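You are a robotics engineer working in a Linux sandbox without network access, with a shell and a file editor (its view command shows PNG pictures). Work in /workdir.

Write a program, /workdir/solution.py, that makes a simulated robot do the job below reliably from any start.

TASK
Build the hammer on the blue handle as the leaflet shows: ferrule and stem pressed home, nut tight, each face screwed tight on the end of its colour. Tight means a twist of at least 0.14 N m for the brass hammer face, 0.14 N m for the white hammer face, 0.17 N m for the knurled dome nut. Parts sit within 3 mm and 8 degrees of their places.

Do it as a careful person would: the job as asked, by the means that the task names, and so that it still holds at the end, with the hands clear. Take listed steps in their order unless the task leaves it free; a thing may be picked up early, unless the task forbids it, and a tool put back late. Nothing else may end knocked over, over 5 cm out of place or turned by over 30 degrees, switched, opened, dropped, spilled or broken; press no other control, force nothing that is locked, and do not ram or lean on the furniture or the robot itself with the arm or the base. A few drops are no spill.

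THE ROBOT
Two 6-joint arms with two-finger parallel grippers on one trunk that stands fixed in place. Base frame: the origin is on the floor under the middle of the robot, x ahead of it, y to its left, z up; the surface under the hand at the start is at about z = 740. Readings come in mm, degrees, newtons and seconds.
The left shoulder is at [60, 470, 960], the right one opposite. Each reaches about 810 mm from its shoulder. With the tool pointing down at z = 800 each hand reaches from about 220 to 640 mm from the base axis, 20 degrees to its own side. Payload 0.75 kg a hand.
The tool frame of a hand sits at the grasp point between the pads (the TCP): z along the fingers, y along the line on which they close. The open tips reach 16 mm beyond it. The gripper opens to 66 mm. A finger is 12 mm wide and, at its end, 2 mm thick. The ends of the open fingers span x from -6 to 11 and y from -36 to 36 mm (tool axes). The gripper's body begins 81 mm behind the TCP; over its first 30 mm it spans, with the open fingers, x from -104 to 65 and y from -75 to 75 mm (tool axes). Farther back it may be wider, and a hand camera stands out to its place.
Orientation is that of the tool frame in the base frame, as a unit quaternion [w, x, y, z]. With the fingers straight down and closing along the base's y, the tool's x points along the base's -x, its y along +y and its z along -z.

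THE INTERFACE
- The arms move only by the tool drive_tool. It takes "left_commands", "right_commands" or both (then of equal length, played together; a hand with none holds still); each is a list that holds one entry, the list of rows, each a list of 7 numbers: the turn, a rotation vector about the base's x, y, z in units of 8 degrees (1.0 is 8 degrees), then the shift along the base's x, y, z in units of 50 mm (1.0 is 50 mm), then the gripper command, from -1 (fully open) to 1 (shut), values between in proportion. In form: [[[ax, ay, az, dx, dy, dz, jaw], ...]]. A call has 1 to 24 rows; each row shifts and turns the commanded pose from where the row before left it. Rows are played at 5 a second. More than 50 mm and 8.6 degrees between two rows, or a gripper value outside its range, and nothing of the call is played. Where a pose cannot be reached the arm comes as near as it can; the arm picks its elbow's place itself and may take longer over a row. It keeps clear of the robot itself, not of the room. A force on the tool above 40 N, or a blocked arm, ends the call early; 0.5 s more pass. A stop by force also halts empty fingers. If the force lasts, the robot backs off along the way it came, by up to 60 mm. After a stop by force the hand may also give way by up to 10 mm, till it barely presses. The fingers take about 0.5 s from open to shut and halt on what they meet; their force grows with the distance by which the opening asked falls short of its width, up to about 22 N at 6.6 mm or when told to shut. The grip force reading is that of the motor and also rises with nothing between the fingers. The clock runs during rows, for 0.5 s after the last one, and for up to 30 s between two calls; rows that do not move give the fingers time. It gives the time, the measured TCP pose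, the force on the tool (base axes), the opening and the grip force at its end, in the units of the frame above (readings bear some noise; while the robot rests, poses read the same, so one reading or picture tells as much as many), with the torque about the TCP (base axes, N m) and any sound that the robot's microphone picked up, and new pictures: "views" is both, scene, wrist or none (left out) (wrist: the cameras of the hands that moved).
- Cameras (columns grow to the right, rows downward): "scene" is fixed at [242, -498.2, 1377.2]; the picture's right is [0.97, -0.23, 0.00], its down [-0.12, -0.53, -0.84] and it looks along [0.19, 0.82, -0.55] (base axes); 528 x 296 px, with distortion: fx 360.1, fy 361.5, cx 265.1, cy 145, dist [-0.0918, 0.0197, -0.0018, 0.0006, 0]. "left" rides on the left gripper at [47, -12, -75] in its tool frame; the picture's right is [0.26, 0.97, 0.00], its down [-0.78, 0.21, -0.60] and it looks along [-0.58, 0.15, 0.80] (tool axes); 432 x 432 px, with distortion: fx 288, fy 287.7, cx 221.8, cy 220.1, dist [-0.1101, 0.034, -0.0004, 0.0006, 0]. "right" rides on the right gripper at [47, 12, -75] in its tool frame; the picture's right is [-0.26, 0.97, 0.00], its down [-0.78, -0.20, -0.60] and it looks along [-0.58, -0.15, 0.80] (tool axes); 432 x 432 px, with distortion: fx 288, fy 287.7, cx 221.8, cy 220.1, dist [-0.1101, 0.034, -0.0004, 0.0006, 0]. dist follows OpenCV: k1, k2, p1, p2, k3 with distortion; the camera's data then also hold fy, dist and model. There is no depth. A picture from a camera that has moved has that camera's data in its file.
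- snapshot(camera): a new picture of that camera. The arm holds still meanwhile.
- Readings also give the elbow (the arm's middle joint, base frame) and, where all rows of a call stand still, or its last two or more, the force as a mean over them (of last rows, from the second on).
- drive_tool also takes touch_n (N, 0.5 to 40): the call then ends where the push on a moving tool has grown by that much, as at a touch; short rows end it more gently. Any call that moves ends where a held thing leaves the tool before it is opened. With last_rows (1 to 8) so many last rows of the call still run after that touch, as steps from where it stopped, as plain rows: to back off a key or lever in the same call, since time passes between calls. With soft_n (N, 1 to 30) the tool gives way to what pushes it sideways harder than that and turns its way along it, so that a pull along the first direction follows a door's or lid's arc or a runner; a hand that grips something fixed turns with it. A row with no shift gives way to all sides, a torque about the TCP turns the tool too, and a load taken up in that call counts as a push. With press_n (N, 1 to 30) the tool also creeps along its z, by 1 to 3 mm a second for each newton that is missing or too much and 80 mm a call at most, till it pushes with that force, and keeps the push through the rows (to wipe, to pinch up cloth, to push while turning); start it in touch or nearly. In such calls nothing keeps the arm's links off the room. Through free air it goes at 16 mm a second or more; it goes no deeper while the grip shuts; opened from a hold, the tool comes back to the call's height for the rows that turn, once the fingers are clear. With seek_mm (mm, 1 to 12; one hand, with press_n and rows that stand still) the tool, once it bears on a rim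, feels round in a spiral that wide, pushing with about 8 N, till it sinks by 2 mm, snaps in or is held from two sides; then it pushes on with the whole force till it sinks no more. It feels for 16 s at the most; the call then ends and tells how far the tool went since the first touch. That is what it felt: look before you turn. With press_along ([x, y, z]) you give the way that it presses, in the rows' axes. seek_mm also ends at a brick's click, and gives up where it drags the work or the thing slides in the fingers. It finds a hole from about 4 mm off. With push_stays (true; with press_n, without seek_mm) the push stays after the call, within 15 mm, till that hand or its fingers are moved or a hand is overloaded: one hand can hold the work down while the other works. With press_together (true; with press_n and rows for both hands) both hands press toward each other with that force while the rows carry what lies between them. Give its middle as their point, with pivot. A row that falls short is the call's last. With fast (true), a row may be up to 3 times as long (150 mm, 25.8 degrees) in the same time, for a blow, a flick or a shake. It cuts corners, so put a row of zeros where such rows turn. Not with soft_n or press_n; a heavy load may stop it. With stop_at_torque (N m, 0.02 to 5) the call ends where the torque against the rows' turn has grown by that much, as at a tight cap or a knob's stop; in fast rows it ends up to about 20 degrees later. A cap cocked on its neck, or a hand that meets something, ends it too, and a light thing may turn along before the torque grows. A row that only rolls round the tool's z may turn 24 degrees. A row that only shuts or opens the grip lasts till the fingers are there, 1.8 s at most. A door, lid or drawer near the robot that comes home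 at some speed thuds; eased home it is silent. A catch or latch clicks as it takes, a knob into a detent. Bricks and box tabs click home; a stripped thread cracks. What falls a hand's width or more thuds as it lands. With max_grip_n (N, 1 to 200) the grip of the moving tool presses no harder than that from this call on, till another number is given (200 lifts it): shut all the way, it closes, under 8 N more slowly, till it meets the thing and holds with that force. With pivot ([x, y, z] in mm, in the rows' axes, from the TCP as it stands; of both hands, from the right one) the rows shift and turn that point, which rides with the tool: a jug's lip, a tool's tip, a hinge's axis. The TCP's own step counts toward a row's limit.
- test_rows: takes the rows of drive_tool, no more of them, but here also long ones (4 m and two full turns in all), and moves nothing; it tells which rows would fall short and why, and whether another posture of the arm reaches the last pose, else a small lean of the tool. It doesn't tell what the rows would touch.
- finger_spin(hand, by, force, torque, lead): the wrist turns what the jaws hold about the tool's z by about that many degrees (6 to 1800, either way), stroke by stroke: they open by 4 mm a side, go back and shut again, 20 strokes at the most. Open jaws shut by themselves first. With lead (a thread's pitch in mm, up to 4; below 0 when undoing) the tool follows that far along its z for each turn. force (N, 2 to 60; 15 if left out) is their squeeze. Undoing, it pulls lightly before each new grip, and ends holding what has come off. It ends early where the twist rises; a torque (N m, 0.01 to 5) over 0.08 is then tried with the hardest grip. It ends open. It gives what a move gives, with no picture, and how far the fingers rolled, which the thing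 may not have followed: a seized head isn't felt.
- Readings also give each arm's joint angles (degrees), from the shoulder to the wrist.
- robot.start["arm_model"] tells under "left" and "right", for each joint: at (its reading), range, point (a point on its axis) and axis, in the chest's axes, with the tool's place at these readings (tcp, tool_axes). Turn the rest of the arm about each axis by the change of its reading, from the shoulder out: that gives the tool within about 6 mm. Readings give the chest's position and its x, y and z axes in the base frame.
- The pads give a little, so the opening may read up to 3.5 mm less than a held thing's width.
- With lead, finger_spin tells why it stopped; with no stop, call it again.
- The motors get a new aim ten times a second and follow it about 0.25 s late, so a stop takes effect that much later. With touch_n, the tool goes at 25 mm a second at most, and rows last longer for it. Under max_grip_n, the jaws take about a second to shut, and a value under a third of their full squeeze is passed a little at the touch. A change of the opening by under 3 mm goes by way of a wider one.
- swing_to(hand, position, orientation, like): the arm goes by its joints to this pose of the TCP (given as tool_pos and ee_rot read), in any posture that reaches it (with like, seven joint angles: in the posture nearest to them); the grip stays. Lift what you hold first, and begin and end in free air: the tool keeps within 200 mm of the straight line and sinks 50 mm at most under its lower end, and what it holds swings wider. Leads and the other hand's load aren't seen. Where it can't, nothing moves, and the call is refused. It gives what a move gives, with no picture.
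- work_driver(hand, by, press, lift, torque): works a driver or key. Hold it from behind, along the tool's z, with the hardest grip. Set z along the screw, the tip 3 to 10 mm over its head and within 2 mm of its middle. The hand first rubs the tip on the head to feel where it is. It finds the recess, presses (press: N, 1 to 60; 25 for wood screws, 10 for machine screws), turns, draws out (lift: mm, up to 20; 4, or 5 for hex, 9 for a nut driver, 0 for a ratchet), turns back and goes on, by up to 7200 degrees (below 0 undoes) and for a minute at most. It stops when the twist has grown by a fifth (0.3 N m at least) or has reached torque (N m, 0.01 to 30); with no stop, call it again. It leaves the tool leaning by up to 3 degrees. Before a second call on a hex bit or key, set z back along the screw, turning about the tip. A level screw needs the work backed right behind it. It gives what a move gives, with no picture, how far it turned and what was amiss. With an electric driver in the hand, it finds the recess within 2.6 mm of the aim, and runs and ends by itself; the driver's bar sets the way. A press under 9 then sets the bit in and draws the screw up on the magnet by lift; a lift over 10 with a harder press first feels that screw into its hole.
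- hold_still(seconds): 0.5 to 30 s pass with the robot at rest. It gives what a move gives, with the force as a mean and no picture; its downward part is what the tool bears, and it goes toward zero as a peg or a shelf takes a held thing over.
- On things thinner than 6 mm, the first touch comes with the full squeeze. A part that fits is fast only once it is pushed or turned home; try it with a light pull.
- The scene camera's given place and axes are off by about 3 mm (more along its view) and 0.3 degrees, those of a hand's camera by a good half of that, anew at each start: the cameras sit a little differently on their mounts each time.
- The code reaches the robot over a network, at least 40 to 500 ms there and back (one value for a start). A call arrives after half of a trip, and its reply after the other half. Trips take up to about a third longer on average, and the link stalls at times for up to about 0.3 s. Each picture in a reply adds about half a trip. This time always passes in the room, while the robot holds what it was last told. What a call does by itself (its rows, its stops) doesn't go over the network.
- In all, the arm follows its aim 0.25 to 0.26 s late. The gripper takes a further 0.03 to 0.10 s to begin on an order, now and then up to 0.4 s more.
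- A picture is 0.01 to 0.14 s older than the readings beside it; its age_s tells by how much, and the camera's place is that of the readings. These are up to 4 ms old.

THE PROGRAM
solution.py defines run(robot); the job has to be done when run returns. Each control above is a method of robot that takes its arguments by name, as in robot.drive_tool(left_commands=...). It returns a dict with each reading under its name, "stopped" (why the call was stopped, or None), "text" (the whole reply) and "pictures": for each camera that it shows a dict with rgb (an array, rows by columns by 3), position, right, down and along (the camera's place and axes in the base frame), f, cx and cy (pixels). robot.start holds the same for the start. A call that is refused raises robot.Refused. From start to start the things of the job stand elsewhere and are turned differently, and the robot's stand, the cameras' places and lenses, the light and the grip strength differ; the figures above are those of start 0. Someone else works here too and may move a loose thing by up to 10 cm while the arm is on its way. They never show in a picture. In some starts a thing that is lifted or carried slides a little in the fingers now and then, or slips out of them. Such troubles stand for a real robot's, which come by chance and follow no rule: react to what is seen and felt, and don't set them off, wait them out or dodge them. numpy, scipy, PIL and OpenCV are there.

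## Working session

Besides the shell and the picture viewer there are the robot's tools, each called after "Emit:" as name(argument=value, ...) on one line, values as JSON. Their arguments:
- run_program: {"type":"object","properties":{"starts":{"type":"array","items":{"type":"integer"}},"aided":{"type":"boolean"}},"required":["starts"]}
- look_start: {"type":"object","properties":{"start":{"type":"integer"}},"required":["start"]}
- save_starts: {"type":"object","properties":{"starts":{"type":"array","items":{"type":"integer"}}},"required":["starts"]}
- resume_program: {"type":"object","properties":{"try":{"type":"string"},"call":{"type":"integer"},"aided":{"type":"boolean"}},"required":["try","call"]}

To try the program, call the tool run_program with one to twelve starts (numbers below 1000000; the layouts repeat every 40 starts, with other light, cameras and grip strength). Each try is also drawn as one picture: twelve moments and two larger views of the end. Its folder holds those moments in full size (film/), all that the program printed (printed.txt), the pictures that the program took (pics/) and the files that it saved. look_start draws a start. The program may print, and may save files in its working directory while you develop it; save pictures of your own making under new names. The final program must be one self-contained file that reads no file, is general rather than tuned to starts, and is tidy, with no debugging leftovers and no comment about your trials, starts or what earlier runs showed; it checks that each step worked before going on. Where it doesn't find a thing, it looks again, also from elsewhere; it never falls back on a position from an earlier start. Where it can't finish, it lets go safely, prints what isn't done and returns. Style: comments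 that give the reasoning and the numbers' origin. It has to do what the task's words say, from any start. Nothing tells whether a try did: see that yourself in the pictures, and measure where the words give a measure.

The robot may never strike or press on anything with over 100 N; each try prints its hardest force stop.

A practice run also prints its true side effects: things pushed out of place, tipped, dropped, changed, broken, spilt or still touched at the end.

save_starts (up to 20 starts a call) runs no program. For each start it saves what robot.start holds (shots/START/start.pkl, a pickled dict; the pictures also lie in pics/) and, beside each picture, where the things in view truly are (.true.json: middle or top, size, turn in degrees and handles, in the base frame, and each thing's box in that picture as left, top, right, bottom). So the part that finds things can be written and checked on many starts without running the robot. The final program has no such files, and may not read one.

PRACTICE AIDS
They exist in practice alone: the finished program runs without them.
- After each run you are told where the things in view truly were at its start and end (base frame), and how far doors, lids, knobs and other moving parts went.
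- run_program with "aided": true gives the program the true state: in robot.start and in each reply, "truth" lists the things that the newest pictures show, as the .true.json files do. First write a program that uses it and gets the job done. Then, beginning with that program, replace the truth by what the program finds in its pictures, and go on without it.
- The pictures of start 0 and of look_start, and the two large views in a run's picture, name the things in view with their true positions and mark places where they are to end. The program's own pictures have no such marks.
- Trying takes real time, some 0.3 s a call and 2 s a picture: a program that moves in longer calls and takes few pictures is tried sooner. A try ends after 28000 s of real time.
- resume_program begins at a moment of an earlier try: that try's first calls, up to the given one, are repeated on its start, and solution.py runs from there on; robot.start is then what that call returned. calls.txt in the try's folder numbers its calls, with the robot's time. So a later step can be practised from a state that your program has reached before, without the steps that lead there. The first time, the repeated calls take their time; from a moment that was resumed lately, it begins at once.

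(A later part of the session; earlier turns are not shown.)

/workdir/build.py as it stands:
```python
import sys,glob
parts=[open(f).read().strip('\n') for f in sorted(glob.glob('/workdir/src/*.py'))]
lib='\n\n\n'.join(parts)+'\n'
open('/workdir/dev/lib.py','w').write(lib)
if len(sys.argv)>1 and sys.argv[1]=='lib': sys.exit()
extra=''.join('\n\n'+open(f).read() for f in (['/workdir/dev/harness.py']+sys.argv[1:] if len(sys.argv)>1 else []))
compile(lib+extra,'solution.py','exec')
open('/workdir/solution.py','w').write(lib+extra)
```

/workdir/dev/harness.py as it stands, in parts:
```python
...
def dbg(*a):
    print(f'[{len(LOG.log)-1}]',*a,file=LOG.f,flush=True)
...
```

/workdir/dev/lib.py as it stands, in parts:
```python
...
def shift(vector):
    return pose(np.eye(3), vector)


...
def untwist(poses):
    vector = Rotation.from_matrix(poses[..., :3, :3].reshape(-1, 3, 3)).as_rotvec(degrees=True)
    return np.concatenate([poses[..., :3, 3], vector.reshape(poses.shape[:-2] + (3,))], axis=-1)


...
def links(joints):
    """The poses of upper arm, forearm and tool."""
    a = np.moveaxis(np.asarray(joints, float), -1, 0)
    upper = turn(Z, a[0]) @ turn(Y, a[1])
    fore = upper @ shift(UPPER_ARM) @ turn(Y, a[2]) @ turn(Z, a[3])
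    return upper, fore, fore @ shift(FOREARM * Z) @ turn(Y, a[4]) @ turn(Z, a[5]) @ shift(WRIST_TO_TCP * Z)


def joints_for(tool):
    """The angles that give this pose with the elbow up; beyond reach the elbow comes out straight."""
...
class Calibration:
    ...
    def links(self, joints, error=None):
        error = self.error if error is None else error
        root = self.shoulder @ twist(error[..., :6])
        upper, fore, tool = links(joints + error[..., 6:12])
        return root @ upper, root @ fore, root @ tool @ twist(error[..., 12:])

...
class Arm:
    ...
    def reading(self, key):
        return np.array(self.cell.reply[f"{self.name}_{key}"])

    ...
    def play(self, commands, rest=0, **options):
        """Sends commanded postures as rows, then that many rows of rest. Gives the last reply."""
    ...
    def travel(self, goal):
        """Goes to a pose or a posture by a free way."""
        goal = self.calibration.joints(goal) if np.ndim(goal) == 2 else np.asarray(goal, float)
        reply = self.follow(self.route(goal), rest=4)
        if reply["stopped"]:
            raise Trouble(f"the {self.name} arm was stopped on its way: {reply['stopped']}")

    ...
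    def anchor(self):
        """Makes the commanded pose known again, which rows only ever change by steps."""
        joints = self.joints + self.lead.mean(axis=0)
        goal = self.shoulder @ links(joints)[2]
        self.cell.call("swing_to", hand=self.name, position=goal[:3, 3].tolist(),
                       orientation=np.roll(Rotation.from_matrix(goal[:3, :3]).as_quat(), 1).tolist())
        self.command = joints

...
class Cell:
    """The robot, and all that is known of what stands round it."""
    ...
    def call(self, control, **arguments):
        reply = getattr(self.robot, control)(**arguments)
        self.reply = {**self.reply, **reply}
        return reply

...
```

Emit:
run_program(starts=[0], aided=true)

```text
start 0: the program ran to its end; ended at 112 s after 67 calls; force stops 0; side effects: none; picture: runs/009_start0/film.png
truly, at the start (base frame, mm): copper neck sleeve middle [576.0, 296.0, 771.0], turned -90.0 degrees; black hammer head middle [527.0, 20.0, 775.0], turned 107.0 degrees; hammer ferrule middle [368.0, 256.0, 760.0], turned 151.0 degrees; steel hammer stem middle [400.0, 416.0, 792.0], turned 1.0 degrees; knurled dome nut middle [457.0, 253.0, 763.0], turned -106.0 degrees; brass hammer face middle [370.0, 327.0, 763.0], turned 31.0 degrees; white hammer face middle [455.0, -12.0, 763.0], turned -172.0 degrees; drilled hammer handle middle [485.0, 155.0, 833.0], turned -90.0 degrees; orange tin lid middle [400.0, -148.0, 747.0], turned -90.0 degrees; steel holding block middle [485.0, 155.0, 772.0], turned -90.0 degrees; hammer parts board middle [475.0, 155.0, 761.0], turned -90.0 degrees; orange tin lid middle [490.0, -148.0, 747.0], turned -90.0 degrees; small wax tin middle [400.0, -235.0, 758.0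], turned -90.0 degrees; polish bottle middle [400.0, -315.0, 783.0], turned -90.0 degrees; yellow duster middle [442.0, 587.0, 761.0], its own corners [[488.0, 479.0, 741.0], [482.0, 558.0, 741.0], [391.0, 676.0, 743.0], [440.0, 496.0, 750.0]], 19% lying open
truly, at the end (base frame, mm): copper neck sleeve middle [576.0, 296.0, 771.0], turned -90.0 degrees; hammer ferrule middle [368.0, 256.0, 760.0], turned 151.0 degrees; steel hammer stem middle [400.0, 416.0, 792.0], turned 1.0 degrees; knurled dome nut middle [457.0, 253.0, 763.0], turned -106.0 degrees; brass hammer face middle [370.0, 327.0, 763.0], turned 31.0 degrees; drilled hammer handle middle [485.0, 155.0, 833.0], turned -90.0 degrees; steel holding block middle [485.0, 155.0, 772.0], turned -90.0 degrees; hammer parts board middle [475.0, 155.0, 761.0], turned -90.0 degrees; hammer leaflet middle [719.0, 146.0, 875.0], turned -90.0 degrees; polish bottle middle [490.0, -315.0, 783.0], turned -90.0 degrees; orange tin lid middle [490.0, -148.0, 747.0], turned -90.0 degrees; small wax tin middle [490.0, -235.0, 758.0], turned -90.0 degrees; brown polish stand middle [590.0, -256.0, 755.0], turned -90.0 degrees; orange t-shirt middle [555.0, -594.0, 752.0], its own corners (two of the hem, then the upper outer ends) [[361.0, -591.0, 745.0], [358.0, -604.0, 765.0], [509.0, -676.0, 759.0], [504.0, -514.0, 759.0]], the middle of its top edge [665.0, -608.0, 759.0], 37% lying open
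q0+c-2+2*k/10 for k in range(11)],rest=2);show('oneway')
    ~~~~~~^^^^^^^^^^^^^^^^^^^^^^^^^^^^^^^^^^^^^^^^^^^^^^^^^^^^^^
  File "solution.py", line 655, in play
    reply = self.cell.call("drive_tool", **{f"{self.name}_commands": [some.tolist()]}, **options)
  File "solution.py", line 796, in call
    reply = getattr(self.robot, control)(**arguments)
  File "solution.py", line 821, in f
    o=getattr(s.r,n)(**k);s.log.append((n,k,o));s.see(o)
           ~~~~~~~~~~~~^^
Refused: row 1 steps farther than a row can; nothing moved

calls 67 real 61 cpu 2
```

```bash
cd /workdir && cat runs/009_start0/dbg.txt | sed -E 's/cmd \[ *([-0-9.]+)[^]]*\]/\1/'
```

```text
[4] arr 0. q [ 0.23  0.57  0.57 -0.43  0.57 -0.1 ] rd [ 40.1  36.3  53.8  -9.8  75.4 -20.2] F [-11.7   8.4  -2.5]
[5] hold 0. q [ 0.23  0.53  0.65 -0.41  0.43 -0.12] rd [ 40.1  36.3  53.7  -9.8  75.4 -20.2] F [-10.5   8.4  -2.8]
[6] hold 0. q [ 0.22  0.59  0.53 -0.41  0.49 -0.12] rd [ 40.1  36.4  53.7  -9.8  75.4 -20.2] F [-9.6  7.4 -2.4]
[7] hold 0. q [ 0.22  0.65  0.41 -0.41  0.55 -0.1 ] rd [ 40.1  36.4  53.6  -9.8  75.4 -20.3] F [-9.1  6.5 -1.8]
[8] step 0.15 q [ 0.19  0.65  0.52 -0.    0.15 -0.08] rd [ 40.1  36.4  53.7 -10.1  74.9 -20.3] F [ 2.5 -3.3  3.1]
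[9] step 0.3 q [ 0.23  0.73  0.77  0.01  0.4  -0.05] rd [ 40.1  36.5  53.9 -10.1  75.2 -20.4] F [ 0.7 -2.2  4.2]
[10] step 0.45 q [ 0.23  1.06  1.24  0.37  0.96 -0.08] rd [ 40.1  36.9  54.3 -10.5  75.8 -20.4] F [-12.   10.1  -3.5]
[11] step 0.6 q [0.34 1.18 1.05 0.31 0.53 0.06] rd [ 40.   36.9  54.3 -10.5  75.3 -20.5] F [ 1.5 -1.9  2. ]
[12] step 0.75 q [0.58 1.4  1.09 0.47 0.95 0.4 ] rd [ 39.7  37.1  54.3 -10.6  75.7 -20.8] F [-6.1  4.   0.2]
[13] step 0.9 q [0.54 1.34 1.39 0.72 0.76 0.29] rd [ 39.7  37.1  54.5 -10.8  75.6 -20.8] F [ 2.1 -2.1  3.5]
[14] step 1.05 q [0.74 1.66 1.38 1.11 1.3  0.55] rd [ 39.5  37.4  54.6 -11.2  76.  -21.1] F [-2.1  1.5  0.9]
[15] step 1.2 q [0.98 1.67 2.01 0.93 1.29 0.95] rd [ 39.3  37.5  55.1 -11.2  76.2 -21.3] F [-9.6  6.6 -2. ]
[16] step 1.35 q [1.08 1.85 1.82 1.14 1.31 1.03] rd [ 39.2  37.6  55.  -11.3  76.  -21.4] F [-3.1  0.5  1.6]
[17] step 1.5 q [1.32 1.96 2.13 1.16 1.33 1.23] rd [ 39.   37.8  55.2 -11.3  76.2 -21.6] F [ 2.1 -2.9  2.9]
[18] step 1.65 q [1.52 1.99 2.71 1.38 1.3  1.43] rd [ 38.8  37.8  55.8 -11.6  76.1 -21.8] F [-4.   2.4  1.1]
[19] step 1.8 q [1.65 2.28 2.72 1.44 1.9  1.67] rd [ 38.7  38.1  55.9 -11.6  76.7 -22. ] F [-11.3   8.4  -3. ]
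[20] step 1.95 q [1.69 2.44 2.58 1.56 1.91 1.6 ] rd [ 38.6  38.1  55.9 -11.8  76.5 -22. ] F [ 1.4 -1.3  2.7]
[21] step 2.1 q [1.82 2.74 2.83 1.86 2.3  1.87] rd [ 38.5  38.5  56.1 -12.1  77.  -22.2] F [-8.8  4.7  0.1]
[22] step 1.95 q [1.74 2.73 2.98 2.05 1.85 1.76] rd [ 38.5  38.5  56.1 -12.1  76.6 -22.2] F [ 1.7 -2.5  0.6]
[23] step 1.8 q [1.8  2.77 2.8  1.77 1.49 1.67] rd [ 38.5  38.5  56.  -11.9  76.2 -22.2] F [ 3.8 -2.6  1.1]
[24] step 1.65 q [1.83 2.78 2.74 1.66 1.38 1.88] rd [ 38.5  38.5  56.  -11.9  76.1 -22.2] F [ 2.9 -1.   0.4]
[25] step 1.5 q [1.79 2.71 2.84 1.33 1.33 1.72] rd [ 38.5  38.5  56.  -11.5  76.1 -22.2] F [-3.8  4.  -2.2]
[26] step 1.35 q [1.76 2.76 2.51 1.14 1.37 1.6 ] rd [ 38.5  38.5  55.8 -11.3  76.1 -22.1] F [-1.5  2.3 -2.4]
[27] step 1.2 q [1.61 2.69 1.93 1.11 1.44 1.58] rd [ 38.7  38.4  55.1 -11.2  76.3 -22. ] F [-5.   4.8 -2.9]
[28] step 1.05 q [1.44 2.65 1.67 0.98 1.28 1.44] rd [ 38.8  38.4  54.8 -11.1  76.1 -21.8] F [ 2.3 -0.9 -2.1]
[29] step 0.9 q [1.27 2.63 1.56 0.94 1.19 1.18] rd [ 39.   38.4  54.7 -11.1  76.  -21.6] F [ 1.8 -1.2 -1.2]
[30] step 0.75 q [1.13 2.53 1.26 0.68 1.11 1.11] rd [ 39.2  38.4  54.3 -10.9  76.1 -21.5] F [ 1.2  0.4 -2.1]
[31] step 0.6 q [0.95 2.59 0.95 0.63 1.15 0.97] rd [ 39.3  38.4  54.1 -10.8  76.  -21.3] F [ 0.6  0.  -2.5]
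[32] step 0.45 q [0.65 2.62 0.85 0.6  0.57 0.52] rd [ 39.7  38.4  54.1 -10.8  75.3 -20.9] F [ 8.9 -6.6 -0.3]
[33] step 0.3 q [0.49 2.55 0.9  0.51 0.6  0.38] rd [ 39.8  38.3  54.1 -10.7  75.4 -20.8] F [ 1.5  0.1 -4.6]
[34] step 0.15 q [0.32 2.37 0.94 0.39 0.4  0.12] rd [ 39.9  38.2  54.  -10.5  75.3 -20.6] F [ 2.2 -0.4 -3.9]
[35] step 0. q [ 0.25  2.22  0.79 -0.03  0.41  0.09] rd [ 40.   38.   53.8 -10.2  75.3 -20.5] F [ 1.1 -0.4 -3.4]
[36] step -0.15 q [ 0.07  1.56  0.61 -0.09 -0.27  0.04] rd [ 40.2  37.3  53.7 -10.   74.6 -20.5] F [ 14.4 -10.7   2.3]
[37] step -0.3 q [-0.05  1.56  0.41 -0.14 -0.18 -0.14] rd [ 40.3  37.2  53.8 -10.   74.4 -20.3] F [11.1 -8.5  0.6]
[38] step -0.45 q [-0.23  1.41  0.64 -0.21 -0.25 -0.32] rd [ 40.5  37.2  53.8 -10.   74.6 -20.2] F [-0.2 -0.8 -4.1]
[39] step -0.6 q [-0.28  0.97  0.73 -0.52 -0.66 -0.44] rd [ 40.6  36.8  53.8  -9.7  74.3 -20. ] F [ 2.1 -0.8 -3.3]
[40] step -0.75 q [-0.42  0.96  0.38 -0.71 -1.02 -0.49] rd [ 40.7  36.7  53.6  -9.6  73.7 -19.8] F [10.4 -6.5 -0.4]
[41] step -0.9 q [-0.57  0.77 -0.21 -0.64 -0.45 -0.63] rd [ 40.9  36.6  52.8  -9.5  74.5 -19.8] F [-3.6  3.7 -4.4]
[42] step -0.75 q [-0.56  0.85 -0.21 -0.68 -0.88 -0.67] rd [ 40.9  36.6  52.9  -9.5  74.  -19.8] F [11.  -8.9  3.1]
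[43] step -0.6 q [-0.59  0.93 -0.07 -0.75 -0.77 -0.59] rd [ 40.9  36.6  53.2  -9.4  73.9 -19.8] F [ 9.6 -9.2  3.1]
[44] step -0.45 q [-0.6   0.74  0.36 -0.65 -0.87 -0.64] rd [ 40.9  36.6  53.3  -9.5  74.1 -19.8] F [ 8.2 -7.4  2.7]
[45] step -0.3 q [-0.61  0.82  0.33 -0.23 -0.6  -0.69] rd [ 40.9  36.6  53.5  -9.9  74.2 -19.8] F [ 3.9 -3.3  0. ]
[46] step -0.15 q [-0.29  0.84  0.78 -0.38 -0.66 -0.46] rd [ 40.6  36.6  53.9  -9.8  74.2 -20. ] F [ 5.3 -5.2  1.8]
[47] step 0. q [-0.31  0.91  0.72 -0.21  0.17 -0.33] rd [ 40.6  36.6  54.1  -9.9  74.8 -20.1] F [-5.   3.3 -1.2]
[48] step 0.15 q [-0.18  0.75  1.47  0.14 -0.49 -0.21] rd [ 40.5  36.6  54.5 -10.3  74.5 -20.2] F [ 5.4 -5.8  3.6]
[49] step 0.3 q [-0.12  0.82  1.43  0.25  0.08 -0.17] rd [ 40.4  36.6  54.5 -10.4  74.9 -20.3] F [-2.8  1.6  0.6]
[50] step 0.45 q [0.08 0.98 1.32 0.33 0.48 0.15] rd [ 40.2  36.7  54.5 -10.5  75.2 -20.6] F [-9.   6.7 -1.5]
[51] step 0.6 q [0.24 1.08 1.24 0.5  0.58 0.3 ] rd [ 40.   36.8  54.5 -10.6  75.3 -20.7] F [-1.4  0.6  2.2]
[52] step 0.75 q [0.51 1.18 1.49 0.45 0.76 0.66] rd [ 39.8  37.   54.6 -10.6  75.6 -21. ] F [-5.3  2.6  0.4]
[53] step 0.9 q [0.53 1.18 1.73 0.68 0.57 0.6 ] rd [ 39.8  37.   54.8 -10.8  75.5 -21. ] F [ 1.7 -3.   3.4]
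[54] step 1.05 q [0.84 1.18 2.13 0.69 0.48 0.86] rd [ 39.4  37.1  55.  -10.8  75.5 -21.4] F [-2.7  0.7  2.2]
[55] step 1.2 q [0.86 1.51 1.96 1.13 1.08 0.96] rd [ 39.4  37.3  55.  -11.2  76.  -21.4] F [-2.2  2.3  2. ]
[56] step 1.35 q [1.18 1.63 2.1  0.97 1.31 1.4 ] rd [ 39.2  37.4  55.4 -11.2  76.  -21.7] F [-4.4  1.6  0.9]
[57] step 1.5 q [1.36 2.18 2.14 1.02 1.63 1.65] rd [ 39.   37.9  55.4 -11.2  76.4 -22. ] F [-12.8   8.7  -2.4]
[58] hold 1.5 q [1.4  2.26 1.95 1.01 1.72 1.71] rd [ 38.9  38.   55.2 -11.2  76.4 -22. ] F [-10.5   7.6  -2.7]
[59] hold 1.5 q [1.43 2.35 1.79 1.   1.8  1.76] rd [ 38.9  38.   55.1 -11.2  76.4 -22. ] F [-8.9  6.1 -1.8]
[60] dither 0. q [-0.17  1.57  0.1  -0.27  0.08  0.07] rd [ 40.5  37.2  53.5 -10.   74.8 -20.3] F [ 9.5 -8.9  2.3]
[61] dither 0.3 q [0.45 1.45 1.59 0.04 0.22 0.57] rd [ 39.9  37.2  54.8 -10.2  75.  -21. ] F [-4.6  4.4 -3.3]
[62] dither 0. q [ 0.11  1.28  1.45 -0.05 -0.23 -0.13] rd [ 40.2  37.1  54.5 -10.2  74.7 -20.3] F [ 2.  -0.9 -1.7]
[63] dither -0.3 q [-0.03  1.07  0.2  -0.32  0.01 -0.02] rd [ 40.3  36.8  53.4  -9.8  74.8 -20.4] F [-1.5  2.3 -0.9]
[64] dither 0. q [ 0.01  1.07  0.54 -0.08  0.29 -0.02] rd [ 40.3  36.8  53.7 -10.1  75.1 -20.3] F [0.1 0.  1.1]
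[65] oneway 0. q [-0.29  0.2   0.91 -0.18 -0.12 -0.39] rd [ 40.6  35.9  54.2  -9.9  74.6 -20. ] F [-2.3  2.1  1.5]
[66] oneway 0.3 q [ 0.05  0.5   1.6   0.08 -0.42  0.05] rd [ 40.3  36.2  54.9 -10.3  74.3 -20.4] F [ 3.  -2.6  3.3]
[66] Traceback (most recent call last):
  File "solution.py", line 850, in run
    try: globals().get('main',_run)(LOG)
         ~~~~~~~~~~~~~~~~~~~~~~~~~~^^^^^
  File "solution.py", line 872, in main
    L.play([q0+c-2]*4+[q0+c-2+2*k/10 for k in range(11)],rest=2);show('oneway')
    ~~~~~~^^^^^^^^^^^^^^^^^^^^^^^^^^^^^^^^^^^^^^^^^^^^^^^^^^^^^^
  File "solution.py", line 655, in play
    reply = self.cell.call("drive_tool", **{f"{self.name}_commands": [some.tolist()]}, **options)
  File "solution.py", line 796, in call
    reply = getattr(self.robot, control)(**arguments)
  File "solution.py", line 821, in f
    o=getattr(s.r,n)(**k);s.log.append((n,k,o));s.see(o)
           ~~~~~~~~~~~~^^
Refused: row 1 steps farther than a row can; nothing moved
```

```bash
cd /workdir && cat > dev/x2.py <<'EOF'
def main(robot):
    cell=Cell(robot);L,R=cell.arms
    for a in cell.arms: a.anchor()
    R.travel(cell.PARK['right'])
    L.travel([-40,35,55,0,90,0])
    T0=links(L.command)[2]
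    def show(t): dbg(t,'cmd',untwist(inv(T0)@links(L.command)[2])[:3],'is',untwist(inv(T0)@links(L.joints)[2]),'lead',L.command-L.joints,'F',L.reading('ft_force'),L.reading('torque'))
    def mv(d,n=1,rest=0,**k):
        T=links(L.command)[2];L.play(joints_for(T@shift(np.outer(np.arange(1,n+1)/n,d))),rest=rest,**k)
    show('arr')
    for k in range(6): L.play([L.command]);show('still')
    for k in range(8): mv([0,0,0.02]);show('tiny')
    for k in range(8): mv([0,0,0.15]);show('small')
    for k in range(16): mv([0,0,1]);show('1mm')
    for k in range(6): mv([0,0,-20],2);mv([0,0,20],4,2);show('rep')
    for k in range(6): mv([0,0,-20],2);mv([0,0,20],20,2);show('slow')
    for k in range(5): mv([0,0,-20],2);mv([0,0,20],4,2,touch_n=30);show('touch')
    for k in range(5):
        goal=L.shoulder@links(L.command)[2]
        cell.call("swing_to", hand='left', position=goal[:3, 3].tolist(),orientation=np.roll(Rotation.from_matrix(goal[:3, :3]).as_quat(), 1).tolist());show('swing')
EOF
python3 build.py dev/x2.py
```

```text
(no output)
```

Emit:
run_program(starts=[0], aided=true)

```text
start 0: the program ran to its end; ended at 117 s after 81 calls; force stops 0; side effects: none; picture: runs/010_start0/film.png
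truly, at the start (base frame, mm): copper neck sleeve middle [576.0, 296.0, 771.0], turned -90.0 degrees; black hammer head middle [527.0, 20.0, 775.0], turned 107.0 degrees; hammer ferrule middle [368.0, 256.0, 760.0], turned 151.0 degrees; steel hammer stem middle [400.0, 416.0, 792.0], turned 1.0 degrees; knurled dome nut middle [457.0, 253.0, 763.0], turned -106.0 degrees; brass hammer face middle [370.0, 327.0, 763.0], turned 31.0 degrees; white hammer face middle [455.0, -12.0, 763.0], turned -172.0 degrees; drilled hammer handle middle [485.0, 155.0, 833.0], turned -90.0 degrees; orange tin lid middle [400.0, -148.0, 747.0], turned -90.0 degrees; steel holding block middle [485.0, 155.0, 772.0], turned -90.0 degrees; hammer parts board middle [475.0, 155.0, 761.0], turned -90.0 degrees; orange tin lid middle [490.0, -148.0, 747.0], turned -90.0 degrees; small wax tin middle [400.0, -235.0, 758.0], turned -90.0 degrees; polish bottle middle [400.0, -315.0, 783.0], turned -90.0 degrees; yellow duster middle [442.0, 587.0, 761.0], its own corners [[488.0, 479.0, 741.0], [482.0, 558.0, 741.0], [391.0, 676.0, 743.0], [440.0, 496.0, 750.0]], 19% lying open
truly, at the end (base frame, mm): copper neck sleeve middle [576.0, 296.0, 771.0], turned -90.0 degrees; hammer ferrule middle [368.0, 256.0, 760.0], turned 151.0 degrees; steel hammer stem middle [400.0, 416.0, 792.0], turned 1.0 degrees; knurled dome nut middle [457.0, 253.0, 763.0], turned -106.0 degrees; brass hammer face middle [370.0, 327.0, 763.0], turned 31.0 degrees; drilled hammer handle middle [485.0, 155.0, 833.0], turned -90.0 degrees; steel holding block middle [485.0, 155.0, 772.0], turned -90.0 degrees; hammer parts board middle [475.0, 155.0, 761.0], turned -90.0 degrees; hammer leaflet middle [719.0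, 146.0, 875.0], turned -90.0 degrees; polish bottle middle [490.0, -315.0, 783.0], turned -90.0 degrees; orange tin lid middle [490.0, -148.0, 747.0], turned -90.0 degrees; small wax tin middle [490.0, -235.0, 758.0], turned -90.0 degrees; brown polish stand middle [590.0, -256.0, 755.0], turned -90.0 degrees; orange t-shirt middle [555.0, -594.0, 752.0], its own corners (two of the hem, then the upper outer ends) [[361.0, -591.0, 745.0], [358.0, -604.0, 765.0], [509.0, -676.0, 759.0], [504.0, -514.0, 759.0]], the middle of its top edge [665.0, -608.0, 759.0], 37% lying open
calls 82 real 63 cpu 2
```

```bash
cd /workdir && cat runs/010_start0/dbg.txt | tr -s ' '
```

```text
[4] arr cmd [ 0. -0. 0.] is [ 1.78 2.95 9.35 0.12 1.69 -0.52] lead [-0.36 -1.19 0.31 0.11 -0.81 0.16] F [-11.6 8.7 -2.6] [-0.02 0.09 0.11]
[5] still cmd [ 0. -0. 0.] is [ 1.72 2.88 9.35 0.08 1.58 -0.52] lead [-0.34 -1.11 0.15 0.07 -0.63 0.18] F [-10.8 9.1 -3.1] [-0.01 0.08 0.12]
[6] still cmd [ 0. -0. 0.] is [ 1.57 2.87 9.25 0.08 1.58 -0.41] lead [-0.34 -1.15 0.24 0.07 -0.68 0.07] F [-9.6 7.8 -3.3] [-0.02 0.1 0.12]
[7] still cmd [ 0. -0. 0.] is [ 1.51 2.79 9.25 -0.03 1.62 -0.41] lead [-0.29 -1.2 0.34 -0.03 -0.76 0.12] F [-9.9 8.6 -2.8] [-0.06 0.08 0.1 ]
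[8] still cmd [ 0. -0. 0.] is [ 1.37 2.78 9.26 -0.03 1.62 -0.41] lead [-0.29 -1.24 0.41 -0.03 -0.79 0.12] F [-9.2 7.4 -2.6] [0.01 0.06 0.11]
[9] still cmd [ 0. -0. 0.] is [ 1.3 2.7 9.26 -0.03 1.62 -0.41] lead [-0.28 -1.26 0.44 -0.03 -0.81 0.13] F [-9.7 7.4 -1.1] [-0.06 0.11 0.07]
[10] still cmd [ 0. -0. 0.] is [ 1.37 2.78 9.26 -0.03 1.62 -0.41] lead [-0.29 -1.24 0.41 -0.03 -0.79 0.12] F [-8.7 7.8 -1.8] [-0.01 0.1 0.1 ]
[11] tiny cmd [ 0. -0. 0.02] is [ 1.22 2.77 9.26 -0.07 1.52 -0.41] lead [-0.27 -1.18 0.3 -0.07 -0.64 0.14] F [-7.8 7.1 -2.8] [-0.04 0.06 0.11]
[12] tiny cmd [0. 0. 0.04] is [ 1.16 2.69 9.26 -0.07 1.52 -0.41] lead [-0.26 -1.19 0.34 -0.07 -0.66 0.15] F [-7.1 6.1 -1.3] [0. 0.1 0.06]
[13] tiny cmd [0. 0. 0.06] is [ 1.09 2.62 9.26 -0.07 1.52 -0.41] lead [-0.26 -1.21 0.37 -0.07 -0.67 0.15] F [-7.6 6.4 -0.7] [-0.01 0.09 0.1 ]
[14] tiny cmd [0. 0. 0.08] is [ 1.09 2.62 9.26 -0.07 1.52 -0.41] lead [-0.26 -1.21 0.37 -0.07 -0.68 0.15] F [-7.4 6.3 -1.2] [0.01 0.07 0.07]
[15] tiny cmd [ 0. -0. 0.1] is [ 0.95 2.61 9.26 -0.07 1.52 -0.41] lead [-0.25 -1.25 0.45 -0.07 -0.71 0.16] F [-6.6 6. -1.4] [-0.06 0.06 0.11]
[16] tiny cmd [0. 0. 0.12] is [ 0.89 2.53 9.27 -0.07 1.52 -0.41] lead [-0.25 -1.27 0.48 -0.07 -0.73 0.16] F [-5.7 4.9 -1.3] [-0.02 0.11 0.11]
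[17] tiny cmd [0. 0. 0.14] is [ 0.89 2.53 9.37 -0.07 1.52 -0.3 ] lead [-0.25 -1.27 0.47 -0.07 -0.71 0.06] F [-6. 5. -1.2] [-0.03 0.05 0.11]
[18] tiny cmd [0. 0. 0.16] is [ 0.62 2.37 9.37 -0.07 1.52 -0.3 ] lead [-0.23 -1.35 0.61 -0.07 -0.78 0.07] F [-5.7 4.6 -1.8] [-0.03 0.08 0.11]
[19] small cmd [0. 0. 0.31] is [ 0.12 2.4 9.38 0. 1.37 -0.41] lead [-0.26 -1.34 0.63 -0. -0.65 0.15] F [ 3.1 -2.7 2.4] [0.05 0.12 0.08]
[20] small cmd [ 0. -0. 0.46] is [ 0.53 2.22 10.98 0. 1.37 -0.41] lead [-0.24 -1.24 0.17 -0. -0.3 0.17] F [ 5.9 -4.7 3.2] [0.03 0.08 0.03]
[21] small cmd [ 0. -0. 0.61] is [ 0.6 2.16 11.07 0. 1.37 -0.41] lead [-0.23 -1.22 0.14 -0. -0.29 0.18] F [ 6.1 -4.9 3.2] [0.07 0.13 0.08]
[22] small cmd [ 0. -0. 0.76] is [ 0.68 2.09 11.17 0. 1.37 -0.41] lead [-0.22 -1.19 0.11 -0. -0.28 0.19] F [ 5.2 -3.9 3.1] [0. 0.12 0.1 ]
[23] small cmd [ 0. -0. 0.91] is [ 0.76 2.03 11.47 -0.07 1.52 -0.41] lead [-0.19 -1.32 0.3 -0.07 -0.49 0.22] F [ 5.1 -4. 3.1] [0.04 0.12 0.04]
[24] small cmd [ 0. -0. 1.06] is [ 0.7 2.24 12.37 -0.07 1.52 -0.41] lead [-0.21 -1.34 0.2 -0.07 -0.37 0.2 ] F [ 6.4 -5.2 3.4] [0.03 0.15 0.05]
[25] small cmd [ 0. -0. 1.21] is [ 0.78 2.17 12.47 -0.07 1.52 -0.41] lead [-0.21 -1.32 0.17 -0.07 -0.36 0.2 ] F [ 5.3 -4.6 1.8] [0.02 0.11 0.08]
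[26] small cmd [ 0. -0. 1.36] is [ 0.92 2.18 12.57 -0.07 1.52 -0.41] lead [-0.21 -1.28 0.11 -0.07 -0.34 0.2 ] F [ 5.5 -4.4 1.7] [0. 0.15 0.02]
[27] 1mm cmd [ 0. -0. 2.36] is [ 1.1 2.05 13.76 -0.03 1.62 -0.41] lead [-0.21 -1.34 0.18 -0.03 -0.46 0.2 ] F [ 7. -6.7 2.5] [0.06 0.1 0.04]
[28] 1mm cmd [ 0. -0. 3.36] is [ 1.5 2.01 15.66 -0.09 1.77 -0.41] lead [-0.18 -1.39 0.09 -0.1 -0.47 0.23] F [ 7.5 -4.6 2.8] [0.03 0.07 0.02]
[29] 1mm cmd [ 0. -0. 4.36] is [ 1.58 1.95 15.75 -0.09 1.77 -0.41] lead [-0.17 -1.36 0.21 -0.1 -0.62 0.24] F [-0.8 1.2 0.1] [-0.01 0.04 -0.01]
[30] 1mm cmd [ 0. -0. 5.36] is [ 0.91 1.62 16.27 -0.07 1.52 -0.26] lead [-0.15 -1.3 0.2 -0.07 -0.42 0.12] F [ 6.9 -5.5 2.6] [0.05 0.1 0.01]
[31] 1mm cmd [ 0. -0. 6.36] is [ 0.91 1.62 16.47 -0.07 1.52 -0.26] lead [-0.15 -1.3 0.35 -0.07 -0.57 0.12] F [ 4.3 -3.9 1.8] [0.05 0.1 0.03]
[32] 1mm cmd [ 0. -0. 7.36] is [ 2.14 1.57 20.64 -0.09 1.77 -0.26] lead [-0.13 -1.25 -0.34 -0.1 -0.17 0.13] F [ 9.1 -7.2 2. ] [0.05 0.12 0.01]
[33] 1mm cmd [ 0. -0. 8.36] is [ 2.22 1.51 20.74 -0.09 1.77 -0.26] lead [-0.12 -1.22 -0.22 -0.1 -0.32 0.14] F [ 7.8 -5.7 1.9] [ 0. 0.07 -0.01]
[34] 1mm cmd [ 0. -0. 9.36] is [ 2.5 1.6 23.74 -0.05 1.88 -0.27] lead [-0.15 -1.29 -0.48 -0.06 -0.1 0.12] F [ 9. -7.1 2.6] [0.03 0.09 0.02]
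[35] 1mm cmd [ 0. -0. 10.36] is [ 2.57 1.54 23.83 -0.05 1.88 -0.27] lead [-0.14 -1.26 -0.36 -0.06 -0.25 0.12] F [ 8.8 -7.2 2. ] [0.04 0.11 0.05]
[36] 1mm cmd [ 0. -0. 11.36] is [ 2.43 1.52 23.84 -0.09 1.77 -0.26] lead [-0.13 -1.19 -0.3 -0.1 -0.28 0.14] F [ 7.4 -6.4 2.1] [0.04 0.06 0.07]
[37] 1mm cmd [ 0. -0. 12.36] is [ 2.02 1.49 24.05 0.01 1.73 -0.27] lead [-0.16 -1.26 -0.03 0.01 -0.44 0.1 ] F [ 8.3 -7.2 2.3] [0.03 0.12 0.05]
[38] 1mm cmd [ 0. -0. 13.36] is [ 2.2 1.22 24.94 0.01 1.73 -0.27] lead [-0.13 -1.21 -0.09 0.01 -0.43 0.13] F [ 4.6 -4.6 1.6] [0.03 0.14 0.04]
[39] 1mm cmd [ 0. -0. 14.36] is [ 1.78 1.19 25.15 -0.03 1.62 -0.27] lead [-0.12 -1.21 0.07 -0.03 -0.48 0.15] F [ 6.7 -5.8 2.3] [0.04 0.12 0.05]
[40] 1mm cmd [ 0. -0. 15.36] is [ 2.39 1.52 28.04 0.01 1.73 -0.27] lead [-0.17 -1.2 -0.33 0.01 -0.21 0.09] F [ 6.1 -4.8 1.7] [0.03 0.08 0. ]
[41] 1mm cmd [ 0. -0. 16.36] is [ 1.97 1.49 28.25 -0.03 1.62 -0.27] lead [-0.15 -1.2 -0.17 -0.03 -0.25 0.12] F [ 7. -6.1 2. ] [0.05 0.07 0.03]
[42] 1mm cmd [ 0. -0. 17.36] is [ 2.01 1.35 29.55 -0.03 1.62 -0.27] lead [-0.13 -1.2 -0.23 -0.03 -0.2 0.13] F [ 7.4 -6. 2.1] [0.06 0.12 0.08]
[44] rep cmd [ 0. -0. 17.36] is [ 2.39 1.17 30.14 -0.03 1.62 -0.27] lead [-0.11 -1.11 -0.49 -0.03 -0.02 0.15] F [ 6. -6.9 2.5] [0.06 0.1 0.06]
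[46] rep cmd [ 0. -0. 17.36] is [ 2.15 1.22 29.15 -0.02 1.62 -0.16] lead [-0.12 -1.15 -0.23 -0.03 -0.24 0.04] F [ 7.4 -5.1 1.8] [ 0.02 0.07 -0.02]
[48] rep cmd [ 0. -0. 17.36] is [ 3.07 0.87 31.03 -0.09 1.77 -0.16] lead [-0.05 -1.09 -0.71 -0.1 0.03 0.11] F [ 8.2 -6.8 2.8] [0.05 0.11 0.03]
[50] rep cmd [ 0. -0. 17.36] is [ 1.42 1.03 27.66 -0.1 1.41 -0.16] lead [-0.07 -1.11 -0.01 -0.11 -0.28 0.09] F [ 5.9 -4.2 3. ] [0.01 0.04 0.02]
[52] rep cmd [ 0. -0. 17.36] is [ 2.47 0.82 29.24 -0.02 1.62 -0.16] lead [-0.08 -1.07 -0.39 -0.03 -0.16 0.08] F [ 7.6 -6. 1.8] [0.08 0.12 0.05]
[54] rep cmd [ 0. -0. 17.36] is [ 2.54 0.76 29.24 0.02 1.73 -0.16] lead [-0.08 -1.15 -0.26 0.01 -0.32 0.07] F [ 4.1 -3.4 1.2] [ 0.01 0.07 -0.02]
[56] slow cmd [ 0. -0. 17.36] is [ 3.39 0.47 31.22 -0.09 1.77 -0.16] lead [-0.01 -1.01 -0.89 -0.1 0.13 0.15] F [ 7.9 -6.7 2.6] [0.05 0.1 0. ]
[58] slow cmd [ 0. -0. 17.36] is [ 2.34 0.67 29.34 -0.02 1.62 -0.16] lead [-0.06 -1.11 -0.35 -0.03 -0.17 0.1 ] F [ 6.1 -5.2 2.1] [ 0.08 0.1 -0.01]
[60] slow cmd [ 0. -0. 17.36] is [ 3.74 0.42 30.81 -0.09 1.77 -0.05] lead [-0.01 -0.91 -0.99 -0.1 0.13 0.05] F [ 8.7 -6.7 2.4] [0.07 0.1 0.03]
[62] slow cmd [ 0. -0. 17.36] is [ 4.48 0.34 31.9 -0.05 1.88 -0.05] lead [-0.01 -0.84 -1.31 -0.06 0.28 0.04] F [ 9.2 -7.6 2.1] [ 0.08 0.11 -0.01]
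[64] slow cmd [ 0. -0. 17.36] is [ 5.15 0.32 33.18 -0.01 1.99 -0.05] lead [-0.03 -0.8 -1.64 -0.02 0.45 0.02] F [ 9.3 -8. 1.8] [0.06 0.05 0.04]
[66] slow cmd [ 0. -0. 17.36] is [ 6.43 0.7 34.35 -0.04 2.24 -0.05] lead [-0.06 -0.74 -1.99 -0.05 0.48 -0.01] F [10.3 -9. 0.6] [0.11 0.1 0.05]
[68] touch cmd [ 0. -0. 17.36] is [ 4.79 0.57 30.49 -0.09 1.77 -0.05] lead [-0.02 -0.63 -1.41 -0.1 0.28 0.03] F [ 7.6 -6.6 1.6] [0.08 0.11 0. ]
[70] touch cmd [ 0. -0. 17.36] is [ 6.52 0.35 34.45 -0.19 2.17 -0.05] lead [ 0.04 -0.65 -2.15 -0.2 0.63 0.1 ] F [10.5 -8.6 2. ] [ 0.1 0.11 -0.01]
[72] touch cmd [ 0. -0. 17.36] is [ 5.88 0.44 31.16 -0.12 2.03 -0.05] lead [ 0. -0.6 -1.61 -0.13 0.19 0.06] F [ 6.3 -5.9 1.9] [0.03 0.04 0.05]
[74] touch cmd [ 0. -0. 17.36] is [ 5.78 0.51 30.17 -0.16 1.92 -0.05] lead [ 0.01 -0.5 -1.59 -0.17 0.17 0.07] F [ 5.6 -4.6 0.2] [0. 0.01 0. ]
[76] touch cmd [ 0. -0. 17.36] is [ 6.57 0.43 33.45 -0.08 2.13 -0.05] lead [-0.01 -0.58 -2.09 -0.09 0.53 0.04] F [ 9.6 -8.3 0.9] [0.07 0.05 0.02]
[77] swing cmd [ 0. -0. 17.36] is [ 3.66 0.56 27.51 -0.21 1.45 -0.05] lead [ 0.02 -0.56 -0.96 -0.22 0.08 0.08] F [-10.9 8.4 -2.5] [-0.1 -0.06 -0.01]
[78] swing cmd [ 0. -0. 17.36] is [ 3.45 0.47 27.42 -0.21 1.45 -0.05] lead [ 0.03 -0.61 -0.85 -0.22 0.02 0.09] F [-11.6 9.7 -3.4] [-0.06 -0.09 0. ]
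[79] swing cmd [ 0. -0. 17.36] is [ 3.3 0.46 27.32 -0.21 1.45 -0.05] lead [ 0.03 -0.65 -0.77 -0.22 -0.03 0.09] F [-9.9 9.5 -0.6] [-0.08 -0.06 -0.02]
[80] swing cmd [ 0. -0. 17.36] is [ 3.23 0.52 27.32 -0.21 1.45 -0.05] lead [ 0.03 -0.67 -0.74 -0.22 -0.04 0.09] F [-9.4 8.4 -2.3] [-0.06 -0.1 0.01]
[81] swing cmd [ 0. -0. 17.36] is [ 3.16 0.45 27.32 -0.21 1.45 -0.05] lead [ 0.03 -0.69 -0.71 -0.22 -0.05 0.09] F [-10.3 8.3 -2.4] [-0.05 -0.09 0.01]
```

```bash
cd /workdir && cat > dev/x2.py <<'EOF'
def main(robot):
    cell=Cell(robot);L,R=cell.arms
    for a in cell.arms: a.anchor()
    R.travel(cell.PARK['right'])
    L.travel([-40,35,55,0,90,0])
    q0=L.command.copy();T0=links(q0)[2]
    def show(t):
        T0=links(L.command)[2];dbg(t,'is',untwist(inv(T0)@links(L.joints)[2]),'lead',L.command-L.joints,'F',L.reading('ft_force'))
    def swing(q):
        goal=L.shoulder@links(q)[2];L.command=q
        cell.call("swing_to", hand='left', position=goal[:3, 3].tolist(),orientation=np.roll(Rotation.from_matrix(goal[:3, :3]).as_quat(), 1).tolist())
    show('arr')
    for k in range(14): L.play([q0-2.2]*4+[q0-2.2+2.2*j/4 for j in range(5)],rest=2);show('rep')
    for k in range(14): L.play([q0-2.2]*4+[q0-2.2+2.2*j/17 for j in range(18)],rest=2);show('slow')
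    for k in range(8): swing(q0-2.2);swing(q0);show('swing')
    for st in(0.001,0.002,0.004,0.008):
        for k in range(8): L.play([L.command+st*j for j in range(1,25)]);show(f'tiny{st}')
    for k in range(12): L.play([L.command+np.r_[0,0,0,0,0,1]]);show('roll')
EOF
python3 build.py dev/x2.py
```

```text
(no output)
```

Emit:
run_program(starts=[0], aided=true)

```text
start 0: the program ran to its end; ended at 327 s after 92 calls; force stops 0; side effects: none; picture: runs/011_start0/film.png
truly, at the start (base frame, mm): copper neck sleeve middle [576.0, 296.0, 771.0], turned -90.0 degrees; black hammer head middle [527.0, 20.0, 775.0], turned 107.0 degrees; hammer ferrule middle [368.0, 256.0, 760.0], turned 151.0 degrees; steel hammer stem middle [400.0, 416.0, 792.0], turned 1.0 degrees; knurled dome nut middle [457.0, 253.0, 763.0], turned -106.0 degrees; brass hammer face middle [370.0, 327.0, 763.0], turned 31.0 degrees; white hammer face middle [455.0, -12.0, 763.0], turned -172.0 degrees; drilled hammer handle middle [485.0, 155.0, 833.0], turned -90.0 degrees; orange tin lid middle [400.0, -148.0, 747.0], turned -90.0 degrees; steel holding block middle [485.0, 155.0, 772.0], turned -90.0 degrees; hammer parts board middle [475.0, 155.0, 761.0], turned -90.0 degrees; orange tin lid middle [490.0, -148.0, 747.0], turned -90.0 degrees; small wax tin middle [400.0, -235.0, 758.0], turned -90.0 degrees; polish bottle middle [400.0, -315.0, 783.0], turned -90.0 degrees; yellow duster middle [442.0, 587.0, 761.0], its own corners [[488.0, 479.0, 741.0], [482.0, 558.0, 741.0], [391.0, 676.0, 743.0], [440.0, 496.0, 750.0]], 19% lying open
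truly, at the end (base frame, mm): copper neck sleeve middle [576.0, 296.0, 771.0], turned -90.0 degrees; hammer ferrule middle [368.0, 256.0, 760.0], turned 151.0 degrees; steel hammer stem middle [400.0, 416.0, 792.0], turned 1.0 degrees; knurled dome nut middle [457.0, 253.0, 763.0], turned -106.0 degrees; brass hammer face middle [370.0, 327.0, 763.0], turned 31.0 degrees; drilled hammer handle middle [485.0, 155.0, 833.0], turned -90.0 degrees; steel holding block middle [485.0, 155.0, 772.0], turned -90.0 degrees; hammer parts board middle [475.0, 155.0, 761.0], turned -90.0 degrees; hammer leaflet middle [719.0, 146.0, 875.0], turned -90.0 degrees; polish bottle middle [490.0, -315.0, 783.0], turned -90.0 degrees; small wax tin middle [490.0, -235.0, 758.0], turned -90.0 degrees; orange tin lid middle [490.0, -148.0, 747.0], turned -90.0 degrees; brown polish stand middle [590.0, -256.0, 755.0], turned -90.0 degrees; orange t-shirt middle [555.0, -594.0, 752.0], its own corners (two of the hem, then the upper outer ends) [[361.0, -591.0, 745.0], [358.0, -604.0, 765.0], [509.0, -676.0, 759.0], [504.0, -514.0, 759.0]], the middle of its top edge [665.0, -608.0, 759.0], 37% lying open; yellow duster middle [442.0, 587.0, 761.0], its own corners [[488.0, 479.0, 741.0], [482.0, 558.0, 741.0], [391.0, 676.0, 743.0], [440.0, 496.0, 750.0]], 19% lying open
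calls 93 real 264 cpu 2
```

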